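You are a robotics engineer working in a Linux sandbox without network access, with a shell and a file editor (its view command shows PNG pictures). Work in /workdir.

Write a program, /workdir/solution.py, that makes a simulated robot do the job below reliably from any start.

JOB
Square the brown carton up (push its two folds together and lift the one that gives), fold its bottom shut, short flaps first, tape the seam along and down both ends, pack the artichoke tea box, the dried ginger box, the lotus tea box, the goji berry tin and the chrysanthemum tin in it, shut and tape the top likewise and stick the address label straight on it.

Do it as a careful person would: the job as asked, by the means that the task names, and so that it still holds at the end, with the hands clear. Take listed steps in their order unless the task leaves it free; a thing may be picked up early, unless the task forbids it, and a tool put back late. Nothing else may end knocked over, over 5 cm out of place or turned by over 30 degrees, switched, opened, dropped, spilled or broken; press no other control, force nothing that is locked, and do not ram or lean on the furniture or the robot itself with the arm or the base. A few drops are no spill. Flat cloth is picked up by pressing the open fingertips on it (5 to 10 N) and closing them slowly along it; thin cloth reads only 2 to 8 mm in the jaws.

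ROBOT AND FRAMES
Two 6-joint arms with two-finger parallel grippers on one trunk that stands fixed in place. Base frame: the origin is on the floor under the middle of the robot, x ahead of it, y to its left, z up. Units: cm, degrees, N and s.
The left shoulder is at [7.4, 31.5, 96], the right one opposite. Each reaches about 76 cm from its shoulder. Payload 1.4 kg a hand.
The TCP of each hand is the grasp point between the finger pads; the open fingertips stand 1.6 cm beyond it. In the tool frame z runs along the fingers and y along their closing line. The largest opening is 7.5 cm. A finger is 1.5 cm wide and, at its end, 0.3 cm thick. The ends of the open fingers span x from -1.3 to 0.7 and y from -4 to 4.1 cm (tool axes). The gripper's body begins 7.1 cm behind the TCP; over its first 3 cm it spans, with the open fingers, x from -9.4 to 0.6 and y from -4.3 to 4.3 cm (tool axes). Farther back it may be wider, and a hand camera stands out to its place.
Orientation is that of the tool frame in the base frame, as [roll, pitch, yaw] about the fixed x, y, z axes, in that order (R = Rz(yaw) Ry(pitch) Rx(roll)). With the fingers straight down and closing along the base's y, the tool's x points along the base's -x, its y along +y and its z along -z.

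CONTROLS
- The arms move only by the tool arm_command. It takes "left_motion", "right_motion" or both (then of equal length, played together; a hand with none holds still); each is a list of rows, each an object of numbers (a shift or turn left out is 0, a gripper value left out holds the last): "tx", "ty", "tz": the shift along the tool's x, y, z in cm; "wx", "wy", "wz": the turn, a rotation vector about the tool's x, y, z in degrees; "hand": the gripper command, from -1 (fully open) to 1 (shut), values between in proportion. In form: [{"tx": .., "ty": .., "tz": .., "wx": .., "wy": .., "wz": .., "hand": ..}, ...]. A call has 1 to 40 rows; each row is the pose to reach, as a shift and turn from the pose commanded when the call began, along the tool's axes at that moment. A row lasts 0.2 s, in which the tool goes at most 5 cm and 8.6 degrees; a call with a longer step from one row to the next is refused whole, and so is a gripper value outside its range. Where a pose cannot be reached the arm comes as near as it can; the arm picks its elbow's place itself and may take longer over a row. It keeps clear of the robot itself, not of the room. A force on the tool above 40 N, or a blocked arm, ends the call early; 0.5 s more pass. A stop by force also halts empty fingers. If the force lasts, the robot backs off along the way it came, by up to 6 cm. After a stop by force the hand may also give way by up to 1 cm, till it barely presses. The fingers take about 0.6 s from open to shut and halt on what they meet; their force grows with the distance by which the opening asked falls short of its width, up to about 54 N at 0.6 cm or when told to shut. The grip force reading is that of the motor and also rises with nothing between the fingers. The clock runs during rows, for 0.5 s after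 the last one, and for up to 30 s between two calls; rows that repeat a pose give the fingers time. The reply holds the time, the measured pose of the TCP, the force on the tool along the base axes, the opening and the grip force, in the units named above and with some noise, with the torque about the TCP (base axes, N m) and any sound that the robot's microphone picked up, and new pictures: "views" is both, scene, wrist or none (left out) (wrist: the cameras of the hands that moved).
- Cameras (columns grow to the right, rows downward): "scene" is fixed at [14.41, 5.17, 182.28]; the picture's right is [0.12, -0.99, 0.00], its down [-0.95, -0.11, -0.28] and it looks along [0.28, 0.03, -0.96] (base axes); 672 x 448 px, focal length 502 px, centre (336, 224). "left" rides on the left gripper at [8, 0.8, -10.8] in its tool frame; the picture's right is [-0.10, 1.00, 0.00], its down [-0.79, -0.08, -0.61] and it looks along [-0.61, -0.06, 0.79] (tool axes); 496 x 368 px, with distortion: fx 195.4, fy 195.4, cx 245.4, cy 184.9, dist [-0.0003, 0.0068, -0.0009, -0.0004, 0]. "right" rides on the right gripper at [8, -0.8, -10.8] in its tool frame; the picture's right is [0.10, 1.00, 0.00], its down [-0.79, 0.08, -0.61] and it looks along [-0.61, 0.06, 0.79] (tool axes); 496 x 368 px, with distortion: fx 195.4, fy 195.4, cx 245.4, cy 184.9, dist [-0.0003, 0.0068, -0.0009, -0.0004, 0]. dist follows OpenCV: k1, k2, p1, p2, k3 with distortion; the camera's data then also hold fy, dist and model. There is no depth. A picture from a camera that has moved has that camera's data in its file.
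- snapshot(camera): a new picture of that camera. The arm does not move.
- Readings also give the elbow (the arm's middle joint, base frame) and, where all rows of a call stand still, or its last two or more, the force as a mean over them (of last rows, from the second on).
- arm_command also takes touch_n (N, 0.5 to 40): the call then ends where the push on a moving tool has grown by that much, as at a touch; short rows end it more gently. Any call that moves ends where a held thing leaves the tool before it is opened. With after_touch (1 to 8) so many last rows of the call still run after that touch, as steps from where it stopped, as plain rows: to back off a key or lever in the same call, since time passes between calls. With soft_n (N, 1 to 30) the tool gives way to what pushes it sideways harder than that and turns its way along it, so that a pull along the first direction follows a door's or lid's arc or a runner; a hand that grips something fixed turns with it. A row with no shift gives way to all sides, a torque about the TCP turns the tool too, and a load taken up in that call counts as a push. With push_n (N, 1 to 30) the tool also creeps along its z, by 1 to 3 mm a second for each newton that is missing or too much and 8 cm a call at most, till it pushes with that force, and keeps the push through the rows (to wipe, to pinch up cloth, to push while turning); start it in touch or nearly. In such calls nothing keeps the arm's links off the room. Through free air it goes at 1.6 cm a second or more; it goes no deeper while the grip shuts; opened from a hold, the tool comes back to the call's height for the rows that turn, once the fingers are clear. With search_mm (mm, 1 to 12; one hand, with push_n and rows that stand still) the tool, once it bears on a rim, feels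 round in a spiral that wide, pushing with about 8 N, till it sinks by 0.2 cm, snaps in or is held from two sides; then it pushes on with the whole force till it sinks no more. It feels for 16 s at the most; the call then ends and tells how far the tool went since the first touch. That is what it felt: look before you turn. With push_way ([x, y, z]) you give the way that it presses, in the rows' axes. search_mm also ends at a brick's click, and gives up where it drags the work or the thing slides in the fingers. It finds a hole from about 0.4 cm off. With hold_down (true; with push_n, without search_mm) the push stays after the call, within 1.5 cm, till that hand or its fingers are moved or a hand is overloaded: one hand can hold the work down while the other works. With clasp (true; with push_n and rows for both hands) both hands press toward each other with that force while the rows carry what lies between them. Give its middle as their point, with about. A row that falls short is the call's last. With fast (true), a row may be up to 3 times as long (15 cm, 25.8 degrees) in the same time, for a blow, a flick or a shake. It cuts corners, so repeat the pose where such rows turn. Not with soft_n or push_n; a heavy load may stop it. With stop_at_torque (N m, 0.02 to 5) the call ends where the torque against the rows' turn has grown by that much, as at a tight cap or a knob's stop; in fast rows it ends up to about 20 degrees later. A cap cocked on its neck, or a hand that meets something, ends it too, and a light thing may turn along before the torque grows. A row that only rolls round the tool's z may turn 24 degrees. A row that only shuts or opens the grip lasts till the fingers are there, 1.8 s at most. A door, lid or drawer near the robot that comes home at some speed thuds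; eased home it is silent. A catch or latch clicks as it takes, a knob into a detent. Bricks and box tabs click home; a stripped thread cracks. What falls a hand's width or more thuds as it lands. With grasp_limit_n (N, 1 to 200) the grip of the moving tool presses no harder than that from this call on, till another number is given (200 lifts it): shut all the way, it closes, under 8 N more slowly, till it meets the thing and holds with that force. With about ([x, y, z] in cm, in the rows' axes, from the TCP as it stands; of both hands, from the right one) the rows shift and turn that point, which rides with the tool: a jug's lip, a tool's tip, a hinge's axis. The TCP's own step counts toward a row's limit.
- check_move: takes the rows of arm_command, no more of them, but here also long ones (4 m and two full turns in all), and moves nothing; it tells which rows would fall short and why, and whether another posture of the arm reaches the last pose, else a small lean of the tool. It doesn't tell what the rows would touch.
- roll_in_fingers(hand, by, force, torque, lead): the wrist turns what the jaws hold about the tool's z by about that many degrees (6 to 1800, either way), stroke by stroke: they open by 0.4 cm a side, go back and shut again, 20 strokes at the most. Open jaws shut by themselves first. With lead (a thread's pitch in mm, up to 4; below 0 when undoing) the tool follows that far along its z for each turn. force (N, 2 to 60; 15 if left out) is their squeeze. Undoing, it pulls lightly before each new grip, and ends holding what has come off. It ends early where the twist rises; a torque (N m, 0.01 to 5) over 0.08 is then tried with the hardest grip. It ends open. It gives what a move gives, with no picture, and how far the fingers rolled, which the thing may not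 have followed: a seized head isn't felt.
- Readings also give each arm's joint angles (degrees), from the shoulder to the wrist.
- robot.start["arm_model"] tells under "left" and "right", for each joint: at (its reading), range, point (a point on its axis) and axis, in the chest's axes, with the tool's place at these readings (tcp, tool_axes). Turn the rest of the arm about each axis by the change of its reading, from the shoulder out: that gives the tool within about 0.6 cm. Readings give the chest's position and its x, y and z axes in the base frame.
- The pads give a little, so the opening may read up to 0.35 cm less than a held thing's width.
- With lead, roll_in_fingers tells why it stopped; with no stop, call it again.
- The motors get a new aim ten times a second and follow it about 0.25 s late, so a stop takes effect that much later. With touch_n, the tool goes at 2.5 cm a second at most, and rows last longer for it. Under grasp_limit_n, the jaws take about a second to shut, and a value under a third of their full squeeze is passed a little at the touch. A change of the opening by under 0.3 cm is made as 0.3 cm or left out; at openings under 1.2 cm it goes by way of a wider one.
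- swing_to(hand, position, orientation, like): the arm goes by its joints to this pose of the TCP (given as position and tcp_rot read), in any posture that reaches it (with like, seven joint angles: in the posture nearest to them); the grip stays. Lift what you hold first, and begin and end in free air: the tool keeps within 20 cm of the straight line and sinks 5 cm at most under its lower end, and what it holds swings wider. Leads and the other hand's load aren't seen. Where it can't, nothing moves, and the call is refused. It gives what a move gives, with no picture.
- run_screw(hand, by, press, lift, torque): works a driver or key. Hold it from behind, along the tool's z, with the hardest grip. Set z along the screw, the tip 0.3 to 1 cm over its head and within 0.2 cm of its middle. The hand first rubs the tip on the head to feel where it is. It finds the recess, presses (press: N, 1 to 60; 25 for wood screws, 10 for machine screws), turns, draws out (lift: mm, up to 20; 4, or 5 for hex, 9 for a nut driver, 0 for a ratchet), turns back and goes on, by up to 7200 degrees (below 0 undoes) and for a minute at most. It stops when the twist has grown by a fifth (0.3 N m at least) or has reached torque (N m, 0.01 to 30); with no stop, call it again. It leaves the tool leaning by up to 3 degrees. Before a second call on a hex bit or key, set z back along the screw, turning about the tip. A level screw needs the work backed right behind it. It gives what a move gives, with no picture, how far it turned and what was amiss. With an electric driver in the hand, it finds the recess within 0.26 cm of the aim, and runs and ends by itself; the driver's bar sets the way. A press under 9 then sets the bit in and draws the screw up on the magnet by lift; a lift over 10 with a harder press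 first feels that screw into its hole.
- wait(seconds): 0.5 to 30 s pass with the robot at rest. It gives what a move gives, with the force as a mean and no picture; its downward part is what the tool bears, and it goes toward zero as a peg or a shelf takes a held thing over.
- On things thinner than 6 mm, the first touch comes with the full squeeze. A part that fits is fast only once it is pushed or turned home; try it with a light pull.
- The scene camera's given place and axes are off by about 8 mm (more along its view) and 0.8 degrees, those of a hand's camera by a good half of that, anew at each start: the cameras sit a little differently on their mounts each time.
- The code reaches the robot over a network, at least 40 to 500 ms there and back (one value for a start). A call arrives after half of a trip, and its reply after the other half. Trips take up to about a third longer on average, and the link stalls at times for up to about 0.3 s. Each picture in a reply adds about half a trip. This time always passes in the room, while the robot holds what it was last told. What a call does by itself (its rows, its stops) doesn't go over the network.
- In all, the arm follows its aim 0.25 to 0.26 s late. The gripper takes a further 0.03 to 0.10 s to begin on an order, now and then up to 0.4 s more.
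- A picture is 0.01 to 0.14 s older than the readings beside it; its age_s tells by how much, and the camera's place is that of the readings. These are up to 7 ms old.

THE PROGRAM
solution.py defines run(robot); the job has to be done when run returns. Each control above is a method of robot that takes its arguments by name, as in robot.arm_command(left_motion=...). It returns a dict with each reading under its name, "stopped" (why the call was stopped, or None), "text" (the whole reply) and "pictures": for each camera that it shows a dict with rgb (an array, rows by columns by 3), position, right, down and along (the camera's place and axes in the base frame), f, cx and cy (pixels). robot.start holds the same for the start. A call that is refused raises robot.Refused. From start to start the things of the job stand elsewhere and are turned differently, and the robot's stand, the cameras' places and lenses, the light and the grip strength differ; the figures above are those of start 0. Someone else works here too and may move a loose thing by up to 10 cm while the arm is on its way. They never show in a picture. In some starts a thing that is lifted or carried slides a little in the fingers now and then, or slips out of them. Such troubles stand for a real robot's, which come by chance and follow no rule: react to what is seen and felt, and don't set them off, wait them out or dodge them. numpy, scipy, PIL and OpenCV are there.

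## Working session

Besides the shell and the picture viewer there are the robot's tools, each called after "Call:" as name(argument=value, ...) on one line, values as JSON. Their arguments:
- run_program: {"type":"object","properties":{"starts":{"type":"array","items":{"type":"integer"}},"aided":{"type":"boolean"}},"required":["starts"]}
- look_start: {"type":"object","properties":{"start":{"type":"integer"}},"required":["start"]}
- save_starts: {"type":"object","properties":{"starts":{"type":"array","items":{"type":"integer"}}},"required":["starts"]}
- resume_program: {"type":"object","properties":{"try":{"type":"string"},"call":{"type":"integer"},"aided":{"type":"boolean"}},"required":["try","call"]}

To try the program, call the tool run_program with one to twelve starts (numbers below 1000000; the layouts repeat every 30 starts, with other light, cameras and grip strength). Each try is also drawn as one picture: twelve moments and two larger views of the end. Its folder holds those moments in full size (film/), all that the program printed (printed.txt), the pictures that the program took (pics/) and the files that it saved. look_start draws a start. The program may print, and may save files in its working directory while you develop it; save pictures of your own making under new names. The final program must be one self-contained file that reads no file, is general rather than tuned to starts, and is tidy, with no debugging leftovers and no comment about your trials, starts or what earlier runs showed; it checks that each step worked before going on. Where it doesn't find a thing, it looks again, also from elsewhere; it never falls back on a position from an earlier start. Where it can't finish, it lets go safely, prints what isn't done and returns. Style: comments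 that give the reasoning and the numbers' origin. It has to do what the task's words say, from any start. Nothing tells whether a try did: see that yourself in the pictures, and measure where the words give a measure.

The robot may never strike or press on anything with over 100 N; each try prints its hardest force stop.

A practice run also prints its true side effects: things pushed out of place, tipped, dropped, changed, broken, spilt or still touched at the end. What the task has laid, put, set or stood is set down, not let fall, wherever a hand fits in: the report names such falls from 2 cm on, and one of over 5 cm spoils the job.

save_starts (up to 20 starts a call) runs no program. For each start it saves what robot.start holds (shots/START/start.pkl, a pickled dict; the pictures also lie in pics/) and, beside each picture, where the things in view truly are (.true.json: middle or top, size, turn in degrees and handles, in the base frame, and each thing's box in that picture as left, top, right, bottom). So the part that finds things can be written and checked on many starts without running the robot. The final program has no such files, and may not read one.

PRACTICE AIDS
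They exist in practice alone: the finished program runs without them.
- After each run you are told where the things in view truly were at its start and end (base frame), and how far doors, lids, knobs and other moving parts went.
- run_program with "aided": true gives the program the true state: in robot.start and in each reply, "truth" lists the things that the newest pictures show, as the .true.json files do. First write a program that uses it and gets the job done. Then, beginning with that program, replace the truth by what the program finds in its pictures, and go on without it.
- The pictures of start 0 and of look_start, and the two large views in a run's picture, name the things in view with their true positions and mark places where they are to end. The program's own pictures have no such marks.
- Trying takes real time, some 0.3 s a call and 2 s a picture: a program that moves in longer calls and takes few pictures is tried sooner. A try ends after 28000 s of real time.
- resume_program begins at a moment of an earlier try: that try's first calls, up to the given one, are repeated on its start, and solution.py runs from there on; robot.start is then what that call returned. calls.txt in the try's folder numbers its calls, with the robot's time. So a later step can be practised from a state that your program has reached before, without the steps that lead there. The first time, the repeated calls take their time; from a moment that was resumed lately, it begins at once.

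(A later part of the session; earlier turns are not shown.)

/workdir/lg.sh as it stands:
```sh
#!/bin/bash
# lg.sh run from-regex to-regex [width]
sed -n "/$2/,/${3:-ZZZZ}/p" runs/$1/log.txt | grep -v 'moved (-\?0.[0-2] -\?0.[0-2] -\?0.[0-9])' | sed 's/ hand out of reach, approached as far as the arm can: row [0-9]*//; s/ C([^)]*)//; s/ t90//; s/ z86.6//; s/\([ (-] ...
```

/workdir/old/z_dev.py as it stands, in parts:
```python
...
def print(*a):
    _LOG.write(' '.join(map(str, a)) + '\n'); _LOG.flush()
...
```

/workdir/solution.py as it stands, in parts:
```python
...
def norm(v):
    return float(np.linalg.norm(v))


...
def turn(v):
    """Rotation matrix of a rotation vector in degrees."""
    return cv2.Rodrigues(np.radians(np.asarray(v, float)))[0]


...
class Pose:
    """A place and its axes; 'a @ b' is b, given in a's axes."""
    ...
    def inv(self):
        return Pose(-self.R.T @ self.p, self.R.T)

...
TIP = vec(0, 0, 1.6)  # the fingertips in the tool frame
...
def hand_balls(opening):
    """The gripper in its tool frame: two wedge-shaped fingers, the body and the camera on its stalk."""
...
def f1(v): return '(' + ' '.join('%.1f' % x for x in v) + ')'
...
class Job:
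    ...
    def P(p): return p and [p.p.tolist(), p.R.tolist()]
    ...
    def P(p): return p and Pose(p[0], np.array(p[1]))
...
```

```bash
cd /workdir; cat > tmp/g2.py <<'E'
import sys,os,pickle,json as js; os.chdir('/workdir/tmp/fk'); sys.path.insert(0,'/workdir')
from solution import *
for run,n in [('025_start7',57),('025_start17',49),('025_start21',57),('026_start7',19),('026_start7',28),('026_start17',29),('026_start17',62),('026_start21',39)]:
    T={}
    for d in map(js.loads,open('/workdir/runs/%s/dat.jsonl'%run)):
        if 'r' in d:
            T.update({t['name']:t for t in d['r'].get('truth',[])})
            if d['n']==n: break
    r=d['r']; P=Pose(r['right_position'],Rotation.from_euler('xyz',r['right_tcp_rot'],degrees=True).as_matrix()); t=T['address label']; L=Pose(t['centre'],turn((t['yaw']+90)*Z))
    o=[]
    for name,pts in(('label',[(-5.7,y,0) for y in np.linspace(-3.8,3.8,30)]+[(x,3.8,0) for x in np.linspace(-5.7,0,20)]),('feeder',[(-3.3,y,0) for y in np.linspace(-6,6,40)]+[(x,6,0) for x in np.linspace(-3.3,8.5,40)])):
        q=P.inv()@(L@np.array(pts)); hb=hand_balls(r['right_width']); G=np.linalg.norm(q[:,None]-hb[:,:3],axis=2)-hb[:,3]; i,j=np.unravel_index(G.argmin(),G.shape); o.append('%s %.1f %s b%d'%(name,G.min(),f1(q[i]),j))
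    print(run,'tipz %.1f'%((P@TIP)[2]-74),*o,f1(r['right_wrist_force']),f1(r['right_ft_torque']),T.get('label feeder',{}).get('size'))
E
python3 tmp/g2.py; ./lg.sh 026_start2 'short35' 'holder' | cut -c1-140;  ./lg.sh 026_start17 'short35' 'holder' | cut -c1-140; ls runs/026_start2/pics | sed -n '40,60p' | grep png | tr '\n' ' '
```

```text
025_start7 tipz 4.3 label 1.2 (-5.1 -3.1 -4.3) b25 feeder 0.4 (-4.4 -1.3 -3.1) b25 (-7.3 -6.2 29.7) (-0.7 -1.4 -0.5) [12.0, 11.8, 7.5]
025_start17 tipz 2.7 label 0.8 (-9.3 -4.2 -6.4) b27 feeder 2.6 (-11.7 -3.7 -6.0) b27 (-12.0 -2.6 27.3) (-1.7 -2.6 -1.0) [12.0, 11.8, 7.5]
025_start21 tipz 2.7 label 0.4 (-7.9 -4.0 -6.4) b27 feeder 1.3 (-10.3 -4.4 -6.7) b27 (-12.7 -4.0 30.9) (-1.6 -2.9 -1.1) [12.0, 11.8, 7.5]
026_start7 tipz 1.2 label 1.3 (-8.1 -5.3 -6.2) b27 feeder 1.2 (-8.3 -4.1 -5.6) b27 (-15.4 -1.3 27.3) (-1.5 -2.5 -1.1) [12.0, 11.8, 7.5]
026_start7 tipz 1.6 label 1.6 (-7.9 -5.2 -5.8) b27 feeder 1.5 (-7.5 -3.0 -4.9) b26 (-1.2 -0.1 2.2) (-0.1 -0.2 -0.1) [12.0, 11.8, 7.5]
026_start17 tipz 0.7 label 1.3 (-9.2 -4.0 -5.7) b27 feeder 3.0 (-11.5 -3.8 -5.1) b27 (-10.2 1.0 18.4) (-1.3 -1.9 -0.7) [12.0, 11.8, 7.5]
026_start17 tipz 0.1 label 2.1 (-10.9 -3.3 -5.8) b27 feeder 4.4 (-13.2 -2.7 -5.1) b27 (-3.4 -0.6 11.1) (-0.1 0.1 0.0) [12.0, 11.8, 7.5]
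026_start21 tipz 0.5 label 1.0 (-9.2 -4.3 -6.1) b27 feeder 2.8 (-11.5 -4.3 -5.6) b27 (-10.5 -0.8 16.0) (-1.0 -1.8 -0.8) [12.0, 11.8, 7.5]
56 short35 |l(0 1.2 .4) |r(-.1 -.2 -.2) y-42 bbf=-6 bw=92 lbf=14 rbf=32 (5.2 4.1)
57 short85 |l(-.5 1.9 .4) |r(-.1 -1.8 -.7) y-40 bbf=-6 lbf=7 (5.8 3.5)
58 short126 |l(.7 1.6 4.0) |r(0 -.8 -.1) y-40 bbf=-6 lbf=6 rbf=115 (8.1 3.0)
59 short126 |l(.7 2.1 4.0) |r(.1 -.6 -.2) y-40 bbf=-6 lbf=4 rbf=115 (10.0 2.4)
63  see (40.8 .1 -38.0) moved (.3 -4.1 6.0) bbf=-6 rbf=62
67  see (36.3 -5.9 -41.0) moved (.1 -7.5 -3.0) bbf=-6 rbf=62
68 holder |l(2.0 .7 5.8) |r(-.1 0 .3) w3.99 y-46 bbf=-6 rbf=62
99 short35 |l(.2 1.2 .3) |r(.0 -1.5 -1.3) y-39 t91 rbf=21 bbf=-5 lbf=16 (5.1 4.5)
100 short85 |l(.8 4.5 .9) |r(-.5 -5.0 -1.1) y-39 rbf=23 bbf=-5 lbf=14 (6.4 3.8)
101 short126 |l(.9 3.9 4.0) |r(-.4 -3.6 1.9) y-39 rbf=22 bbf=-5 ltf=6 lbf=18 (7.3 3.2)
102 short126 |l(.9 4.2 4.0) |r(-.3 -3.3 1.9) y-39 rbf=21 bbf=-5 ltf=8 lbf=19 (8.1 2.8)
106  see (41.0 1.5 -34.0) moved (0 .3 6.0) z94.4 t88 rbf=15 bbf=-5 bw=98 lbf=13
110  see (34.2 -9.0 -31.0) moved (.2 -12.5 3.0) rbf=8 bbf=-8 bw=110 lbf=7
111 holder |l(1.1 -.2 3.1) |r(-.1 -.1 .2) w4.00 y-34 rbf=8 bbf=-8 bw=104 lbf=14
046_left.png 047_right.png 057_scene.png 058_left.png 059_right.png 061_scene.png 062_left.png 063_right.png 072_scene.png 073_left.png 074_right.png 
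```

```bash
cd /workdir; ls; wc -l src/*; cat mk.sh
```

```text
__pycache__
exp
fk.sh
lg.sh
mk.sh
old
pics
runs
shots
solution.py
src
start0
tmp
  106 src/a_geom.py
  115 src/b_arm.py
  206 src/c_move.py
  148 src/d_things.py
   80 src/e_truth.py
  146 src/f_poses.py
  457 src/g_job.py
   43 src/z_dev.py
 1301 total
#!/bin/bash
# mk.sh [extra files]: development build with truth-based eyes
cd /workdir; cat src/a_geom.py src/b_arm.py src/c_move.py src/d_things.py src/e_truth.py src/f_poses.py src/g_job.py > solution.py
echo "Eyes = TrueEyes" >> solution.py; cat "$@" src/z_dev.py >> solution.py
```

```bash
cd /workdir; cat src/a_geom.py src/b_arm.py
```

```text
import math
import re

import cv2
import numpy as np
from scipy.optimize import least_squares
from scipy.spatial.transform import Rotation

SIDES = ('left', 'right')
X, Y, Z = np.eye(3)


def vec(*v):
    return np.array(v, float)


def norm(v):
    return float(np.linalg.norm(v))


def unit(v):
    return np.asarray(v, float) / norm(v)


def sin(deg):
    return math.sin(math.radians(deg))


def cos(deg):
    return math.cos(math.radians(deg))


def wrap(deg, period=360):
    return (deg + period / 2) % period - period / 2


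def heading(v):
    return math.degrees(math.atan2(v[1], v[0]))


def turn(v):
    """Rotation matrix of a rotation vector in degrees."""
    return cv2.Rodrigues(np.radians(np.asarray(v, float)))[0]


def turn_of(R):
    return np.degrees(Rotation.from_matrix(R).as_rotvec())


def nearest_rotation(M):
    u, _, vt = np.linalg.svd(M)
    return u @ vt


def frame(z, y):
    """Axes with z as given and y as near to the given one as it can be."""
    z = unit(z)
    x = unit(np.cross(y, z))
    return np.column_stack([x, np.cross(z, x), z])


def tool(yaw=0, pitch=0, roll=0, spin=0):
    """Fingers down, then spun about themselves, raised to point ahead (pitch),
    leaned to point to the left (roll) and turned about the vertical (yaw)."""
    return turn(yaw * Z) @ turn(roll * X) @ turn(-pitch * Y) @ frame(-Z, Y) @ turn(spin * Z)


class Pose:
    """A place and its axes; 'a @ b' is b, given in a's axes."""

    def __init__(self, p=(0, 0, 0), R=None):
        self.p = np.array(p, float)
        self.R = np.eye(3) if R is None else R
        self.push = None

    def pushing(self, force, at=None):
        """This pose for a hand that is to push with a force (in the pose's outer axes) at a point of the tool."""
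        pose = Pose(self.p, self.R)
        pose.push = (np.asarray(force, float), TIP if at is None else at)
        return pose

    def __matmul__(self, other):
        if isinstance(other, Pose):
            pose = Pose(self.p + self.R @ other.p, self.R @ other.R)
            pose.push = other.push and (self.R @ other.push[0], other.push[1])
            return pose
        return self.p + np.asarray(other, float) @ self.R.T

    def __add__(self, shift):
        return Pose(self.p + shift, self.R)

    def inv(self):
        return Pose(-self.R.T @ self.p, self.R.T)

    def toward(self, other, share):
        return Pose(self.p + share * (other.p - self.p), self.R @ turn(share * turn_of(self.R.T @ other.R)))

    def gap(self, other):
        return norm(other.p - self.p), norm(turn_of(self.R.T @ other.R))


TIP = vec(0, 0, 1.6)  # the fingertips in the tool frame


def tip_at(point, R):
    return Pose(point - R @ TIP, R)


# ---------------------------------------------------------------- the arms' shape and reach

JOINTS = [0, 1, 3, 4, 5, 6]  # the third of the seven readings belongs to no joint
SQUARE = vec(0, 0, 90, 0, 90, 0)  # the posture with the upper arm upright and the rest pointing ahead
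WRIST = vec(-4.45, 0, -16.7)  # where the last two axes cross, in the tool frame (arm model)


def beads(a, b, radius, count):
    """Balls (x, y, z, radius) in a row."""
    return np.c_[np.linspace(a, b, count), np.full(count, radius)]


def hand_balls(opening):
    """The gripper in its tool frame: two wedge-shaped fingers, the body and the camera on its stalk."""
    balls = [beads((8, 0, -10.8), (9, 0, -12.2), 2, 2), beads((1, 0, -13), (6, 0, -13), 1, 3)]
    for s in (1, -1):
        y = s * opening / 2
        balls += [beads((-0.3, y, 1.1), (-0.3, y + s, -6), 0.8, 5), beads((-1.6, y, -0.8), (-6, y + s, -6), 0.8, 4),
                  beads((-8.2, 3.3 * s, -8.3), (-0.7, 3.3 * s, -8.3), 1.6, 4)]
    return np.vstack(balls)


class Chain:
    """Kinematics of one arm, from the robot's own arm model. Joint angles come in rows."""

    def __init__(self, start, side):
        model, chest = start['arm_model'][side], np.array(start['chest position'])
        self.zero = np.array(model['at'])[JOINTS]
        self.low, self.high = np.array(model['range'])[JOINTS].T
        self.points = np.array(model['point'])[JOINTS] + chest
        self.axes = np.array([unit(model['axis'][j]) for j in JOINTS])
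        self.tcp = Pose(np.array(model['tcp']) + chest, nearest_rotation(np.array(model['tool_axes']).T))
        self.points, self.axes, self.tcp, self.zero = *self.links(SQUARE), self.pose(SQUARE), SQUARE
        _, shoulder, elbow, bend, _, _ = self.points
        wrist = self.tcp @ WRIST
        self.upper, self.fore, self.stub = norm(elbow - shoulder), norm(bend - elbow), norm(wrist - bend)
        self.straight = math.degrees(math.asin((bend - elbow)[2] / self.fore))
        self.low[2] = self.straight + 10  # the elbow keeps some bend, so that it can still give
        # The links as the scene camera shows them, by the joint that each one follows.
        self.balls = {1: beads(shoulder + 9 * Z, elbow, 4.5, 4),
                      2: beads(elbow + [3, 0, 5], bend, 4, 6),
                      3: beads(wrist + 6 * Z, wrist, 3.6, 2),
                      4: beads(wrist + 3 * X, wrist + 6 * X, 3.4, 2)}

    def frames(self, Q):
        """For each joint, how its link has turned and shifted from the square posture."""
        angles = np.radians(np.atleast_2d(Q) - self.zero)[:, :, None, None]
        R, t, frames = np.eye(3), np.zeros(3), []
        for j, (point, axis) in enumerate(zip(self.points, self.axes)):
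            K = np.cross(np.eye(3), axis)
            own = np.eye(3) + np.sin(angles[:, j]) * K + (1 - np.cos(angles[:, j])) * (K @ K)
            t, R = t + (R @ (point - own @ point)[..., None])[..., 0], R @ own
            frames.append((R, t))
        return frames

    def links(self, q):
        frames = self.frames(q)
        return (np.array([R[0] @ point + t[0] for (R, t), point in zip(frames, self.points)]),
                np.array([R[0] @ axis for (R, _), axis in zip(frames, self.axes)]))

    def poses(self, Q):
        return [Pose(t, R) @ self.tcp for R, t in zip(*self.frames(Q)[-1])]

    def pose(self, q):
        return self.poses(q)[0]

    def solve(self, poses):
        """Joint angles for poses, elbow up. A pose too far away gets a straight elbow."""
        R, wrist = np.array([p.R for p in poses]), np.array([p @ WRIST for p in poses]) - self.points[0]
        base = np.arctan2(wrist[:, 1], wrist[:, 0])
        out = np.c_[np.cos(base), np.sin(base), 0 * base]
        along = R[:, :, 2]
        pitch = np.arctan2(-along[:, 2], (along * out).sum(1))
        sway = np.arcsin(np.clip((along * np.cross(Z, out)).sum(1), -1, 1))
        under = -np.sin(pitch)[:, None] * out - np.cos(pitch)[:, None] * Z
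        roll = np.arctan2((np.cross(R[:, :, 0], under) * along).sum(1), (R[:, :, 0] * under).sum(1))
        shoulder = self.points[1] - self.points[0]
        r = np.hypot(*wrist.T[:2]) - shoulder[0] - self.stub * np.cos(pitch)
        z = wrist[:, 2] - shoulder[2] + self.stub * np.sin(pitch)
        bend = np.arccos(np.clip((r * r + z * z - self.upper ** 2 - self.fore ** 2) / (2 * self.upper * self.fore), -1, 1))
        lean = np.arctan2(r, z) - np.arctan2(self.fore * np.sin(bend), self.upper + self.fore * np.cos(bend))
        elbow = bend + math.radians(self.straight)
        sense = np.sign(self.axes[0, 2])  # the two arms count these three joints as mirror images
        return np.degrees(np.c_[sense * base, lean, elbow, pitch - lean - elbow + np.pi / 2, np.pi / 2 - sense * sway, -sense * roll])

    def margin(self, Q):
        """Degrees left to the nearest joint limit."""
        return np.minimum(Q - self.low, self.high - Q).min(-1)

    def body(self, Q, hand):
        """The arm's balls and those given in the tool frame, as (postures, balls, 4)."""
        frames = self.frames(Q)
        parts = [*self.balls.items(), (5, np.c_[self.tcp @ hand[:, :3], hand[:, 3]])]
        centres = np.concatenate([b[:, :3] @ frames[j][0].transpose(0, 2, 1) + frames[j][1][:, None] for j, b in parts], 1)
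        radii = np.concatenate([b[:, 3] for _, b in parts])
        return np.dstack([centres, np.broadcast_to(radii, centres.shape[:2])])


class Block:
    """A box to keep clear of: its middle's pose and its size."""

    def __init__(self, pose, size):
        self.pose, self.half = pose, np.asarray(size, float) / 2

    def gap(self, balls):
        d = abs(self.pose.inv() @ balls[..., :3]) - self.half
        return (np.linalg.norm(np.maximum(d, 0), axis=-1) + np.minimum(d.max(-1), 0) - balls[..., 3]).min(-1)


def gap_between(a, b):
    """The least gap between two sets of balls, posture by posture."""
    squares = (a[..., :3] ** 2).sum(-1)[:, :, None] + (b[..., :3] ** 2).sum(-1)[:, None] - 2 * a[..., :3] @ b[..., :3].transpose(0, 2, 1)
    return (np.sqrt(np.maximum(squares, 0)) - a[:, :, None, 3] - b[:, None, :, 3]).min((1, 2))
```

```bash
cd /workdir; cat src/c_move.py src/d_things.py
```

```text
# ---------------------------------------------------------------- moving the arms

STIFFNESS = vec(80, 80, 80, 10, 10, 10)  # N m per radian, from how far the tool gives under a known force
ROW_S = 0.2
CLEAR, APART = 3, 7  # gaps kept on the way: to things, and between the arms (the robot itself halts at 5)


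class Trouble(Exception):
    """A step has not worked."""


def other(side):
    return 'right' if side == 'left' else 'left'


class Arms:
    """Moves the arms to poses in the base frame. The joints are soft, so the pose sent (the
    aim) lies beyond the pose wanted (the goal) by what the push and the load will bend them."""

    def __init__(self, robot, obstacles):
        self.robot, self.obstacles, self.reply = robot, obstacles, robot.start
        self.chain = {s: Chain(robot.start, s) for s in SIDES}
        self.goal = {s: self.pose(s) for s in SIDES}
        self.aim = dict(self.goal)
        self.adrift = set()  # arms whose aim the robot has changed on its own
        self.load = dict.fromkeys(SIDES)  # a weight as an upward force, and its point in the tool frame
        self.held = dict.fromkeys(SIDES, np.zeros((0, 4)))  # balls in the tool frame
        self.dice = np.random.default_rng(0)

    def call(self, control, **args):
        self.reply = getattr(self.robot, control)(**args)
        trace(self, control, self.reply)  #D
        return self.reply

    def pose(self, side):
        angles = self.reply[side + '_tcp_rot']
        return Pose(self.reply[side + '_position'], Rotation.from_euler('xyz', angles, degrees=True).as_matrix())

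    def tip(self, side):
        return self.pose(side) @ TIP

    def width(self, side):
        return self.reply[side + '_width']

    def hand(self, side):
        return np.vstack([hand_balls(self.width(side)), self.held[side]])

    def balls(self, side, pose):
        return self.chain[side].body(self.chain[side].solve([pose]), self.hand(side))

    def aims(self, side, goals):
        chain, aims = self.chain[side], []
        for goal, q in zip(goals, chain.solve(goals)):
            pushes = [push for push in (goal.push, self.load[side]) if push]
            if pushes:
                now, (points, axes) = chain.pose(q), chain.links(q)
                torque = sum(np.cross(axes, (now @ at - points) / 100) @ force for force, at in pushes)
                goal = chain.pose(q + np.degrees(torque / STIFFNESS)) @ now.inv() @ goal
            aims.append(goal)
        return aims

    def move(self, speed=20, spin=40, opening=None, rest=0, **args):
        """Straight lines through the poses given as left= and right= (cm/s, degrees/s), then
        so many rows of rest. Tells whether the arms went all the way."""
        goals = {s: args.pop(s) for s in SIDES if s in args}
        goals = {s: [g] if isinstance(g, Pose) else g for s, g in goals.items()}
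        ways = {s: self.aims(s, g) for s, g in goals.items()}
        rows = {s: [self.aim[s]] for s in ways}
        for k in range(max(map(len, ways.values()))):
            legs = {s: (rows[s][-1], way[min(k, len(way) - 1)]) for s, way in ways.items()}
            far, round_ = np.max([a.gap(b) for a, b in legs.values()], axis=0)
            count = max(1, math.ceil(max(far / speed, round_ / spin) / ROW_S - 1e-6))
            for s, (a, b) in legs.items():
                rows[s] += [a.toward(b, (i + 1) / count) for i in range(count)]
        rows = {s: r[1:] + r[-1:] * rest for s, r in rows.items()}
        for first in range(0, len(next(iter(rows.values()))), 40):
            part = {s: r[first:first + 40] for s, r in rows.items()}
            reply = self.call('arm_command', **{s + '_motion': [self.row(s, p, opening) for p in part[s]] for s in part}, **args)
            self.goal.update({s: goals[s][-1] for s in part})
            self.aim.update({s: part[s][-1] for s in part})
            if reply['stopped'] or 'out of reach' in reply['text']:
                for s in part:
                    self.lose_aim(s, part[s], reply)
                return False
        return True

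    def lose_aim(self, side, rows, reply):
        """After a stop the robot aims about where the tool is; after a row out of reach, about at that row."""
        short = re.search(r'out of reach[^\n]*?row (\d+)', reply['text'])
        self.goal[side] = self.pose(side)
        if short and not reply['stopped']:
            self.aim[side] = rows[min(max(int(short[1]) - 2, 0), len(rows) - 1)]
        else:
            self.aim[side] = self.goal[side]
        self.adrift.add(side)

    def row(self, side, pose, opening):
        step = self.aim[side].inv() @ pose
        row = dict(zip(('tx', 'ty', 'tz', 'wx', 'wy', 'wz'), map(float, np.r_[step.p, turn_of(step.R)].round(4))))
        if opening and side in opening:
            row['hand'] = float(np.clip(1 - 2 * opening[side] / 7.5, -1, 1))
        return row

    def grip(self, side, opening, **args):
        self.move(**{side: self.goal[side]}, opening={side: opening}, rest=2, **args)
        return self.width(side)

    def wait(self, seconds):
        self.call('wait', seconds=seconds)

    def regain_aim(self, side):
        """Rows count from the robot's aim; swing_to sets that outright. Only in free air."""
        aim, = self.aims(side, [self.goal[side]])
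        self.adrift.discard(side)
        try:
            self.call('swing_to', hand=side, position=aim.p.tolist(),
                      orientation=Rotation.from_matrix(aim.R).as_euler('xyz', degrees=True).tolist(),
                      like=self.reply[side + '_joint angles'])
            self.aim[side] = aim
        except self.robot.Refused:
            self.aim[side], = self.aims(side, [self.pose(side)])

    def travel(self, opening=None, **goals):
        """Through free air to these poses, round whatever is in the way; both arms at once where they can."""
        for _ in range(3):
            blocks = self.obstacles()
            if len(goals) == 2 and self.together(goals, blocks, opening):
                return
            order = sorted(goals, key=lambda s: -gap_between(self.balls(s, goals[s]), self.balls(other(s), self.goal[other(s)]))[0])
            if all(self.follow({s: self.route(s, goals[s], blocks, self.balls(other(s), self.goal[other(s)]))}, opening) for s in order):
                return
            for side in list(self.adrift):
                self.move(**{side: self.pose(side) + 2 * Z}, speed=8)
        raise Trouble('an arm cannot get where it has to go')

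    def together(self, goals, blocks, opening):
        routes = {s: self.route(s, goals[s], blocks, None) for s in SIDES}
        count = max(rows[-1] for _, rows, _ in routes.values())
        left, right = (self.chain[s].body(resample(*routes[s][:2], count), self.hand(s)) for s in SIDES)
        gaps = gap_between(left, right)
        return gaps.min() > min(APART, gaps[0], gaps[-1]) - 0.5 and self.follow(routes, opening)

    def follow(self, routes, opening):
        count = max(rows[-1] for _, rows, _ in routes.values())
        ways = {s: self.chain[s].poses(resample(Q, rows, count))[1:-1] + [goal] for s, (Q, rows, goal) in routes.items()}
        if not self.move(**ways, speed=24, spin=42, opening=opening):
            return False
        for side in self.adrift & set(routes):
            self.regain_aim(side)
        return True

    def route(self, side, goal, blocks, other_arm):
        """The way on which the joints turn evenly if that is free, else the best of many ways
        over two points in between. Gives postures, the rows it takes to get to each, and the goal."""
        chain, start = self.chain[side], self.goal[side]
        ends = chain.solve([start, goal])
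        best = np.linspace(*ends, 4)
        cost, = self.shortfall(side, best[None], blocks, other_arm)
        for spread in (6, 10, 14, 5, 3):
            if cost <= 0:
                break
            shifts = self.dice.normal(0, spread / 2, (40, 2, 3)) + [0, 0, 0.7 * spread]
            if spread > 5:
                bases = [start.toward(goal, share) for pair in self.dice.uniform(0, 0.35, (40, 2)) for share in (pair[0], 1 - pair[1])]
            else:
                bases, shifts = chain.poses(best[1:3]) * 40, shifts - [0, 0, 0.5 * spread]
            vias = chain.solve([base + shift for base, shift in zip(bases, shifts.reshape(-1, 3))])
            vias = np.clip(vias, chain.low + 4, chain.high - 4).reshape(40, 2, 6)
            ways = np.concatenate([np.tile(ends[0], (40, 1, 1)), vias, np.tile(ends[1], (40, 1, 1))], 1)
            costs = self.shortfall(side, ways, blocks, other_arm)
            pick = np.argmin(costs + 1e-4 * np.linalg.norm(np.diff(ways, axis=1), axis=2).sum(1))
            if costs[pick] < cost:
                best, cost = ways[pick], costs[pick]
        if cost > 0: note('route', side, 'short by %.1f' % cost)  #D
        Q = np.vstack([np.linspace(a, b, 12, endpoint=False) for a, b in zip(best, best[1:])] + [ends[1:]])
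        poses = chain.poses(Q)
        steps = [a.gap(b) for a, b in zip(poses, poses[1:])]
        return Q, np.cumsum([0] + [max(far / 4.2, round_ / 7.6, 1e-6) for far, round_ in steps]), goal

    def shortfall(self, side, ways, blocks, other_arm):
        """By how much each way comes too near to anything. Near its ends it may be as near as they are."""
        shares = np.linspace(0, 1, 9, endpoint=False)[:, None]
        Q = (ways[:, :-1, None] * (1 - shares) + ways[:, 1:, None] * shares).reshape(len(ways), -1, 6)
        Q = np.concatenate([Q, ways[:, -1:]], 1)
        balls = self.chain[side].body(Q.reshape(-1, 6), self.hand(side))[:, 4:]
        gaps = [block.gap(balls) - CLEAR for block in blocks]
        if other_arm is not None:
            gaps.append(gap_between(balls, other_arm) - APART)
        gaps = np.reshape(gaps, (-1, *Q.shape[:2]))
        places = balls[:, :, :3].mean(1).reshape(*Q.shape[:2], 3)
        wanted = np.minimum(0, np.minimum(*(gaps[..., k, None] + 0.1 * np.linalg.norm(places - places[:, k, None], axis=2) for k in (0, -1))))
        return np.maximum(wanted - 0.4 - gaps, 0).max((0, 2))

    def ease(self, side, poses, blocks, hand):
        """How comfortable poses are: the gap to things in cm, or less if a joint is near its end (8 degrees count 1 cm)."""
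        chain = self.chain[side]
        Q = chain.solve(poses)
        balls = chain.body(Q, hand)[:, 4:]
        return np.min([chain.margin(Q) / 8] + [block.gap(balls) for block in blocks], axis=0)


def resample(Q, rows, count):
    at = np.linspace(0, rows[-1], max(2, math.ceil(count) + 1))
    return np.column_stack([np.interp(at, rows, q) for q in Q.T])


# ---------------------------------------------------------------- the things (sizes in cm)

TABLE = 74.0
LONG, WIDE, HIGH, FLAP, CARD = 22.0, 15.0, 10.1, 7.6, 0.35  # the carton: inside length and width, walls, flaps, card
FLAT = 2  # degrees between the walls of the flat carton
OUT = dict(near=-X, left=Y, far=X, right=-Y)  # its walls, as it stands before the robot
ENDS = dict(upper=1, lower=-1)


def spot(x, y, yaw):
    return Pose([x, y, TABLE], turn(yaw * Z))


def yaw_of(pose):
    return heading(pose.R[:, 0])


def hinge(wall):
    """Where a flap turns, seen from the middle of the rim. The short flaps lie one card lower."""
    return OUT[wall] * (WIDE + CARD) / 2 if wall in ('near', 'far') else OUT[wall] * (LONG + CARD) / 2 - CARD * Z


def on_flap(wall, angle, along, off=0):
    """A point so far along a flap that is folded in by an angle, and so far off its middle plane."""
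    return hinge(wall) + along * (Z * cos(angle) - OUT[wall] * sin(angle)) + off * flap_normal(wall, angle)


def flap_normal(wall, angle):
    return OUT[wall] * cos(angle) + Z * sin(angle)


class Carton:
    """The carton as twelve plates. Its own axes: x across, y along the seam, z to the upper end.
    While it lies, that end points at the robot and the far wall is on top."""

    def __init__(self, place, lying=True, shear=FLAT):
        self.place, self.lying, self.shear = place, lying, shear
        self.flaps = {(end, wall): 0.0 for end in ENDS for wall in OUT}

    def copy(self, **changes):
        twin = Carton(self.place, self.lying, self.shear)
        twin.flaps = dict(self.flaps)
        vars(twin).update(changes)
        return twin

    @property
    def pose(self):
        if self.lying:
            return self.place @ Pose((CARD + WIDE / 2 * sin(self.shear)) * Z, turn(-90 * Y))
        return self.place + (HIGH / 2 + (CARD / 2 if self.flaps['lower', 'near'] else FLAP)) * Z

    @property
    def rim(self):
        return self.pose @ Pose(HIGH / 2 * Z)

    @property
    def floor(self):
        """Under the middle of the wall that it lies on."""
        return self.place @ Pose(WIDE / 2 * cos(self.shear) * Y)

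    def set_flaps(self, angle, *walls):
        self.flaps.update({('upper', wall): angle for wall in walls})

    def turn_over(self):
        """Name its parts anew once it lies with the other end toward the robot."""
        mirror = dict(near='far', far='near', left='left', right='right')
        self.flaps = {(end, wall): self.flaps['lower' if end == 'upper' else 'upper', mirror[wall]] for end, wall in self.flaps}
        self.lying = True

    def plates(self):
        """Each wall and flap as a block whose x is its outward normal."""
        slant = vec(sin(self.shear), -cos(self.shear), 0)
        plates, pose = {}, self.pose
        for wall, out in OUT.items():
            if wall in ('near', 'far'):
                normal, middle, size, width = out, out[0] * slant * WIDE / 2, (CARD, LONG, HIGH), LONG
            else:
                normal, middle, size, width = out[1] * np.cross(Z, slant), out * LONG / 2, (CARD, WIDE, HIGH - 2 * CARD), WIDE - 2 * CARD
            own = pose @ Pose(middle + normal * CARD / 2, np.column_stack([normal, np.cross(Z, normal), Z]))
            plates[wall] = Block(own, size)
            for end, sign in ENDS.items():
                fold = Pose(sign * size[2] / 2 * Z, turn(-sign * self.flaps[end, wall] * Y))
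                plates[end, wall] = Block(own @ fold @ Pose(sign * FLAP / 2 * Z), (CARD, width, FLAP))
        return plates

    def points(self):
        """Points all over it, as balls of no size."""
        grid = np.array([(0, a, b) for a in np.linspace(-1, 1, 5) for b in (-1, 1)])
        return np.vstack([np.c_[plate.pose @ (grid * plate.half), np.zeros(len(grid))] for plate in self.plates().values()])


# The tape gun's axes: from the middle of its roller, x away from the handle, y toward the roll, z along the roller.
ROLLER_R, GUN_HALF = 1.25, 2.9
GUN_BLOCKS = [((-10.4, 6, 0), (10.5, 10.5, 5.8)), ((-2.1, 0.9, 0), (6.8, 4.4, 5.8)), ((-23, 3.1, 0), (13, 2.4, 3))]
GUN_BALLS = np.vstack([beads((0, 0, -1.6), (0, 0, 1.6), ROLLER_R, 2), beads((-3, 1, -1.2), (-3, 1, 1.2), 1.7, 2),
                       beads((-17, 3.1, 0), (-28.5, 3.1, 0), 1.6, 5),
                       [(-10.4 + 2.4 * cos(a), 6 + 2.4 * sin(a), 0, 3) for a in range(0, 360, 60)]])
GUN_WEIGHT, GUN_BALANCE = 4.9, vec(-15.5, 3.8, 0)

BOX, TIN = vec(7.8, 4.6, 4.0), vec(5.3, 5.3, 4.0)
GOODS = {'artichoke tea box': BOX, 'dried ginger box': BOX, 'lotus tea box': BOX, 'goji berry tin': TIN, 'chrysanthemum tin': TIN}
BOARD_TOP = TABLE + 0.8  # the goods stand on a cutting board

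# The label's axes: from its middle, x along it into the feeder.
LABEL = vec(11.4, 7.6, 0)
LABEL_TOP = TABLE + 7.5
FEEDER_BLOCKS = [((2.6, 0, -3.75), (11.8, 12, 7.5)), ((0, 0, 0), (*LABEL[:2], 0.4))]

# The furniture, from the table's near left corner: table, instruction board (it leans back), plush toy, water cooler.
TABLE_BLOCK = ((30, -52, -2), (60, 104, 4))
FURNITURE = [(Pose([43.6, -54.7, 15], turn(17 * Y)), (2, 43, 32)), (Pose([50, -15, 6]), (18, 20, 14)), (Pose([50, 20, 6]), (45, 34, 90))]
ROBOT = [Block(Pose([4.5, 0, 87]), (24, 84, 5)), Block(Pose([0, 0, 120]), (8, 8, 70))]  # its base plate and camera mast


class World:
    """Where everything was last seen or put."""

    def __init__(self):
        self.corner = None  # the table's near left one
        self.carton = None
        self.gun = None  # None while it is in the hand
        self.label = None  # as it lies on the feeder
        self.goods = {}  # those still to be packed, each by its middle

    def room(self, without=()):
        """What stands on and around the table, but for the carton."""
        blocks = list(ROBOT)
        if self.corner:
            blocks += [Block(self.corner @ pose, size) for pose, size in FURNITURE]
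        for pose, parts in ((self.gun, GUN_BLOCKS), (self.label, FEEDER_BLOCKS)):
            if pose and pose not in without:
                blocks += [Block(pose @ Pose(middle), size) for middle, size in parts]
        return blocks + [Block(pose, GOODS[name]) for name, pose in self.goods.items() if pose not in without]

    def table(self):
        return Block(self.corner @ Pose(TABLE_BLOCK[0]), TABLE_BLOCK[1])

    def obstacles(self):
        if not self.corner:  # nothing is known yet, but nothing on the table is higher than this
            return ROBOT + [Block(Pose([60, 0, TABLE]), (80, 130, 16))]
        return self.room() + [self.table()] + list(self.carton.plates().values())

    def from_edge(self, points):
        """How far points lie inside the table's near edge and its cut right corner."""
        x, y, _ = np.moveaxis(self.corner.inv() @ points[..., :3], -1, 0)
        return np.minimum(x, (y + 84) * cos(32) + x * sin(32))
```

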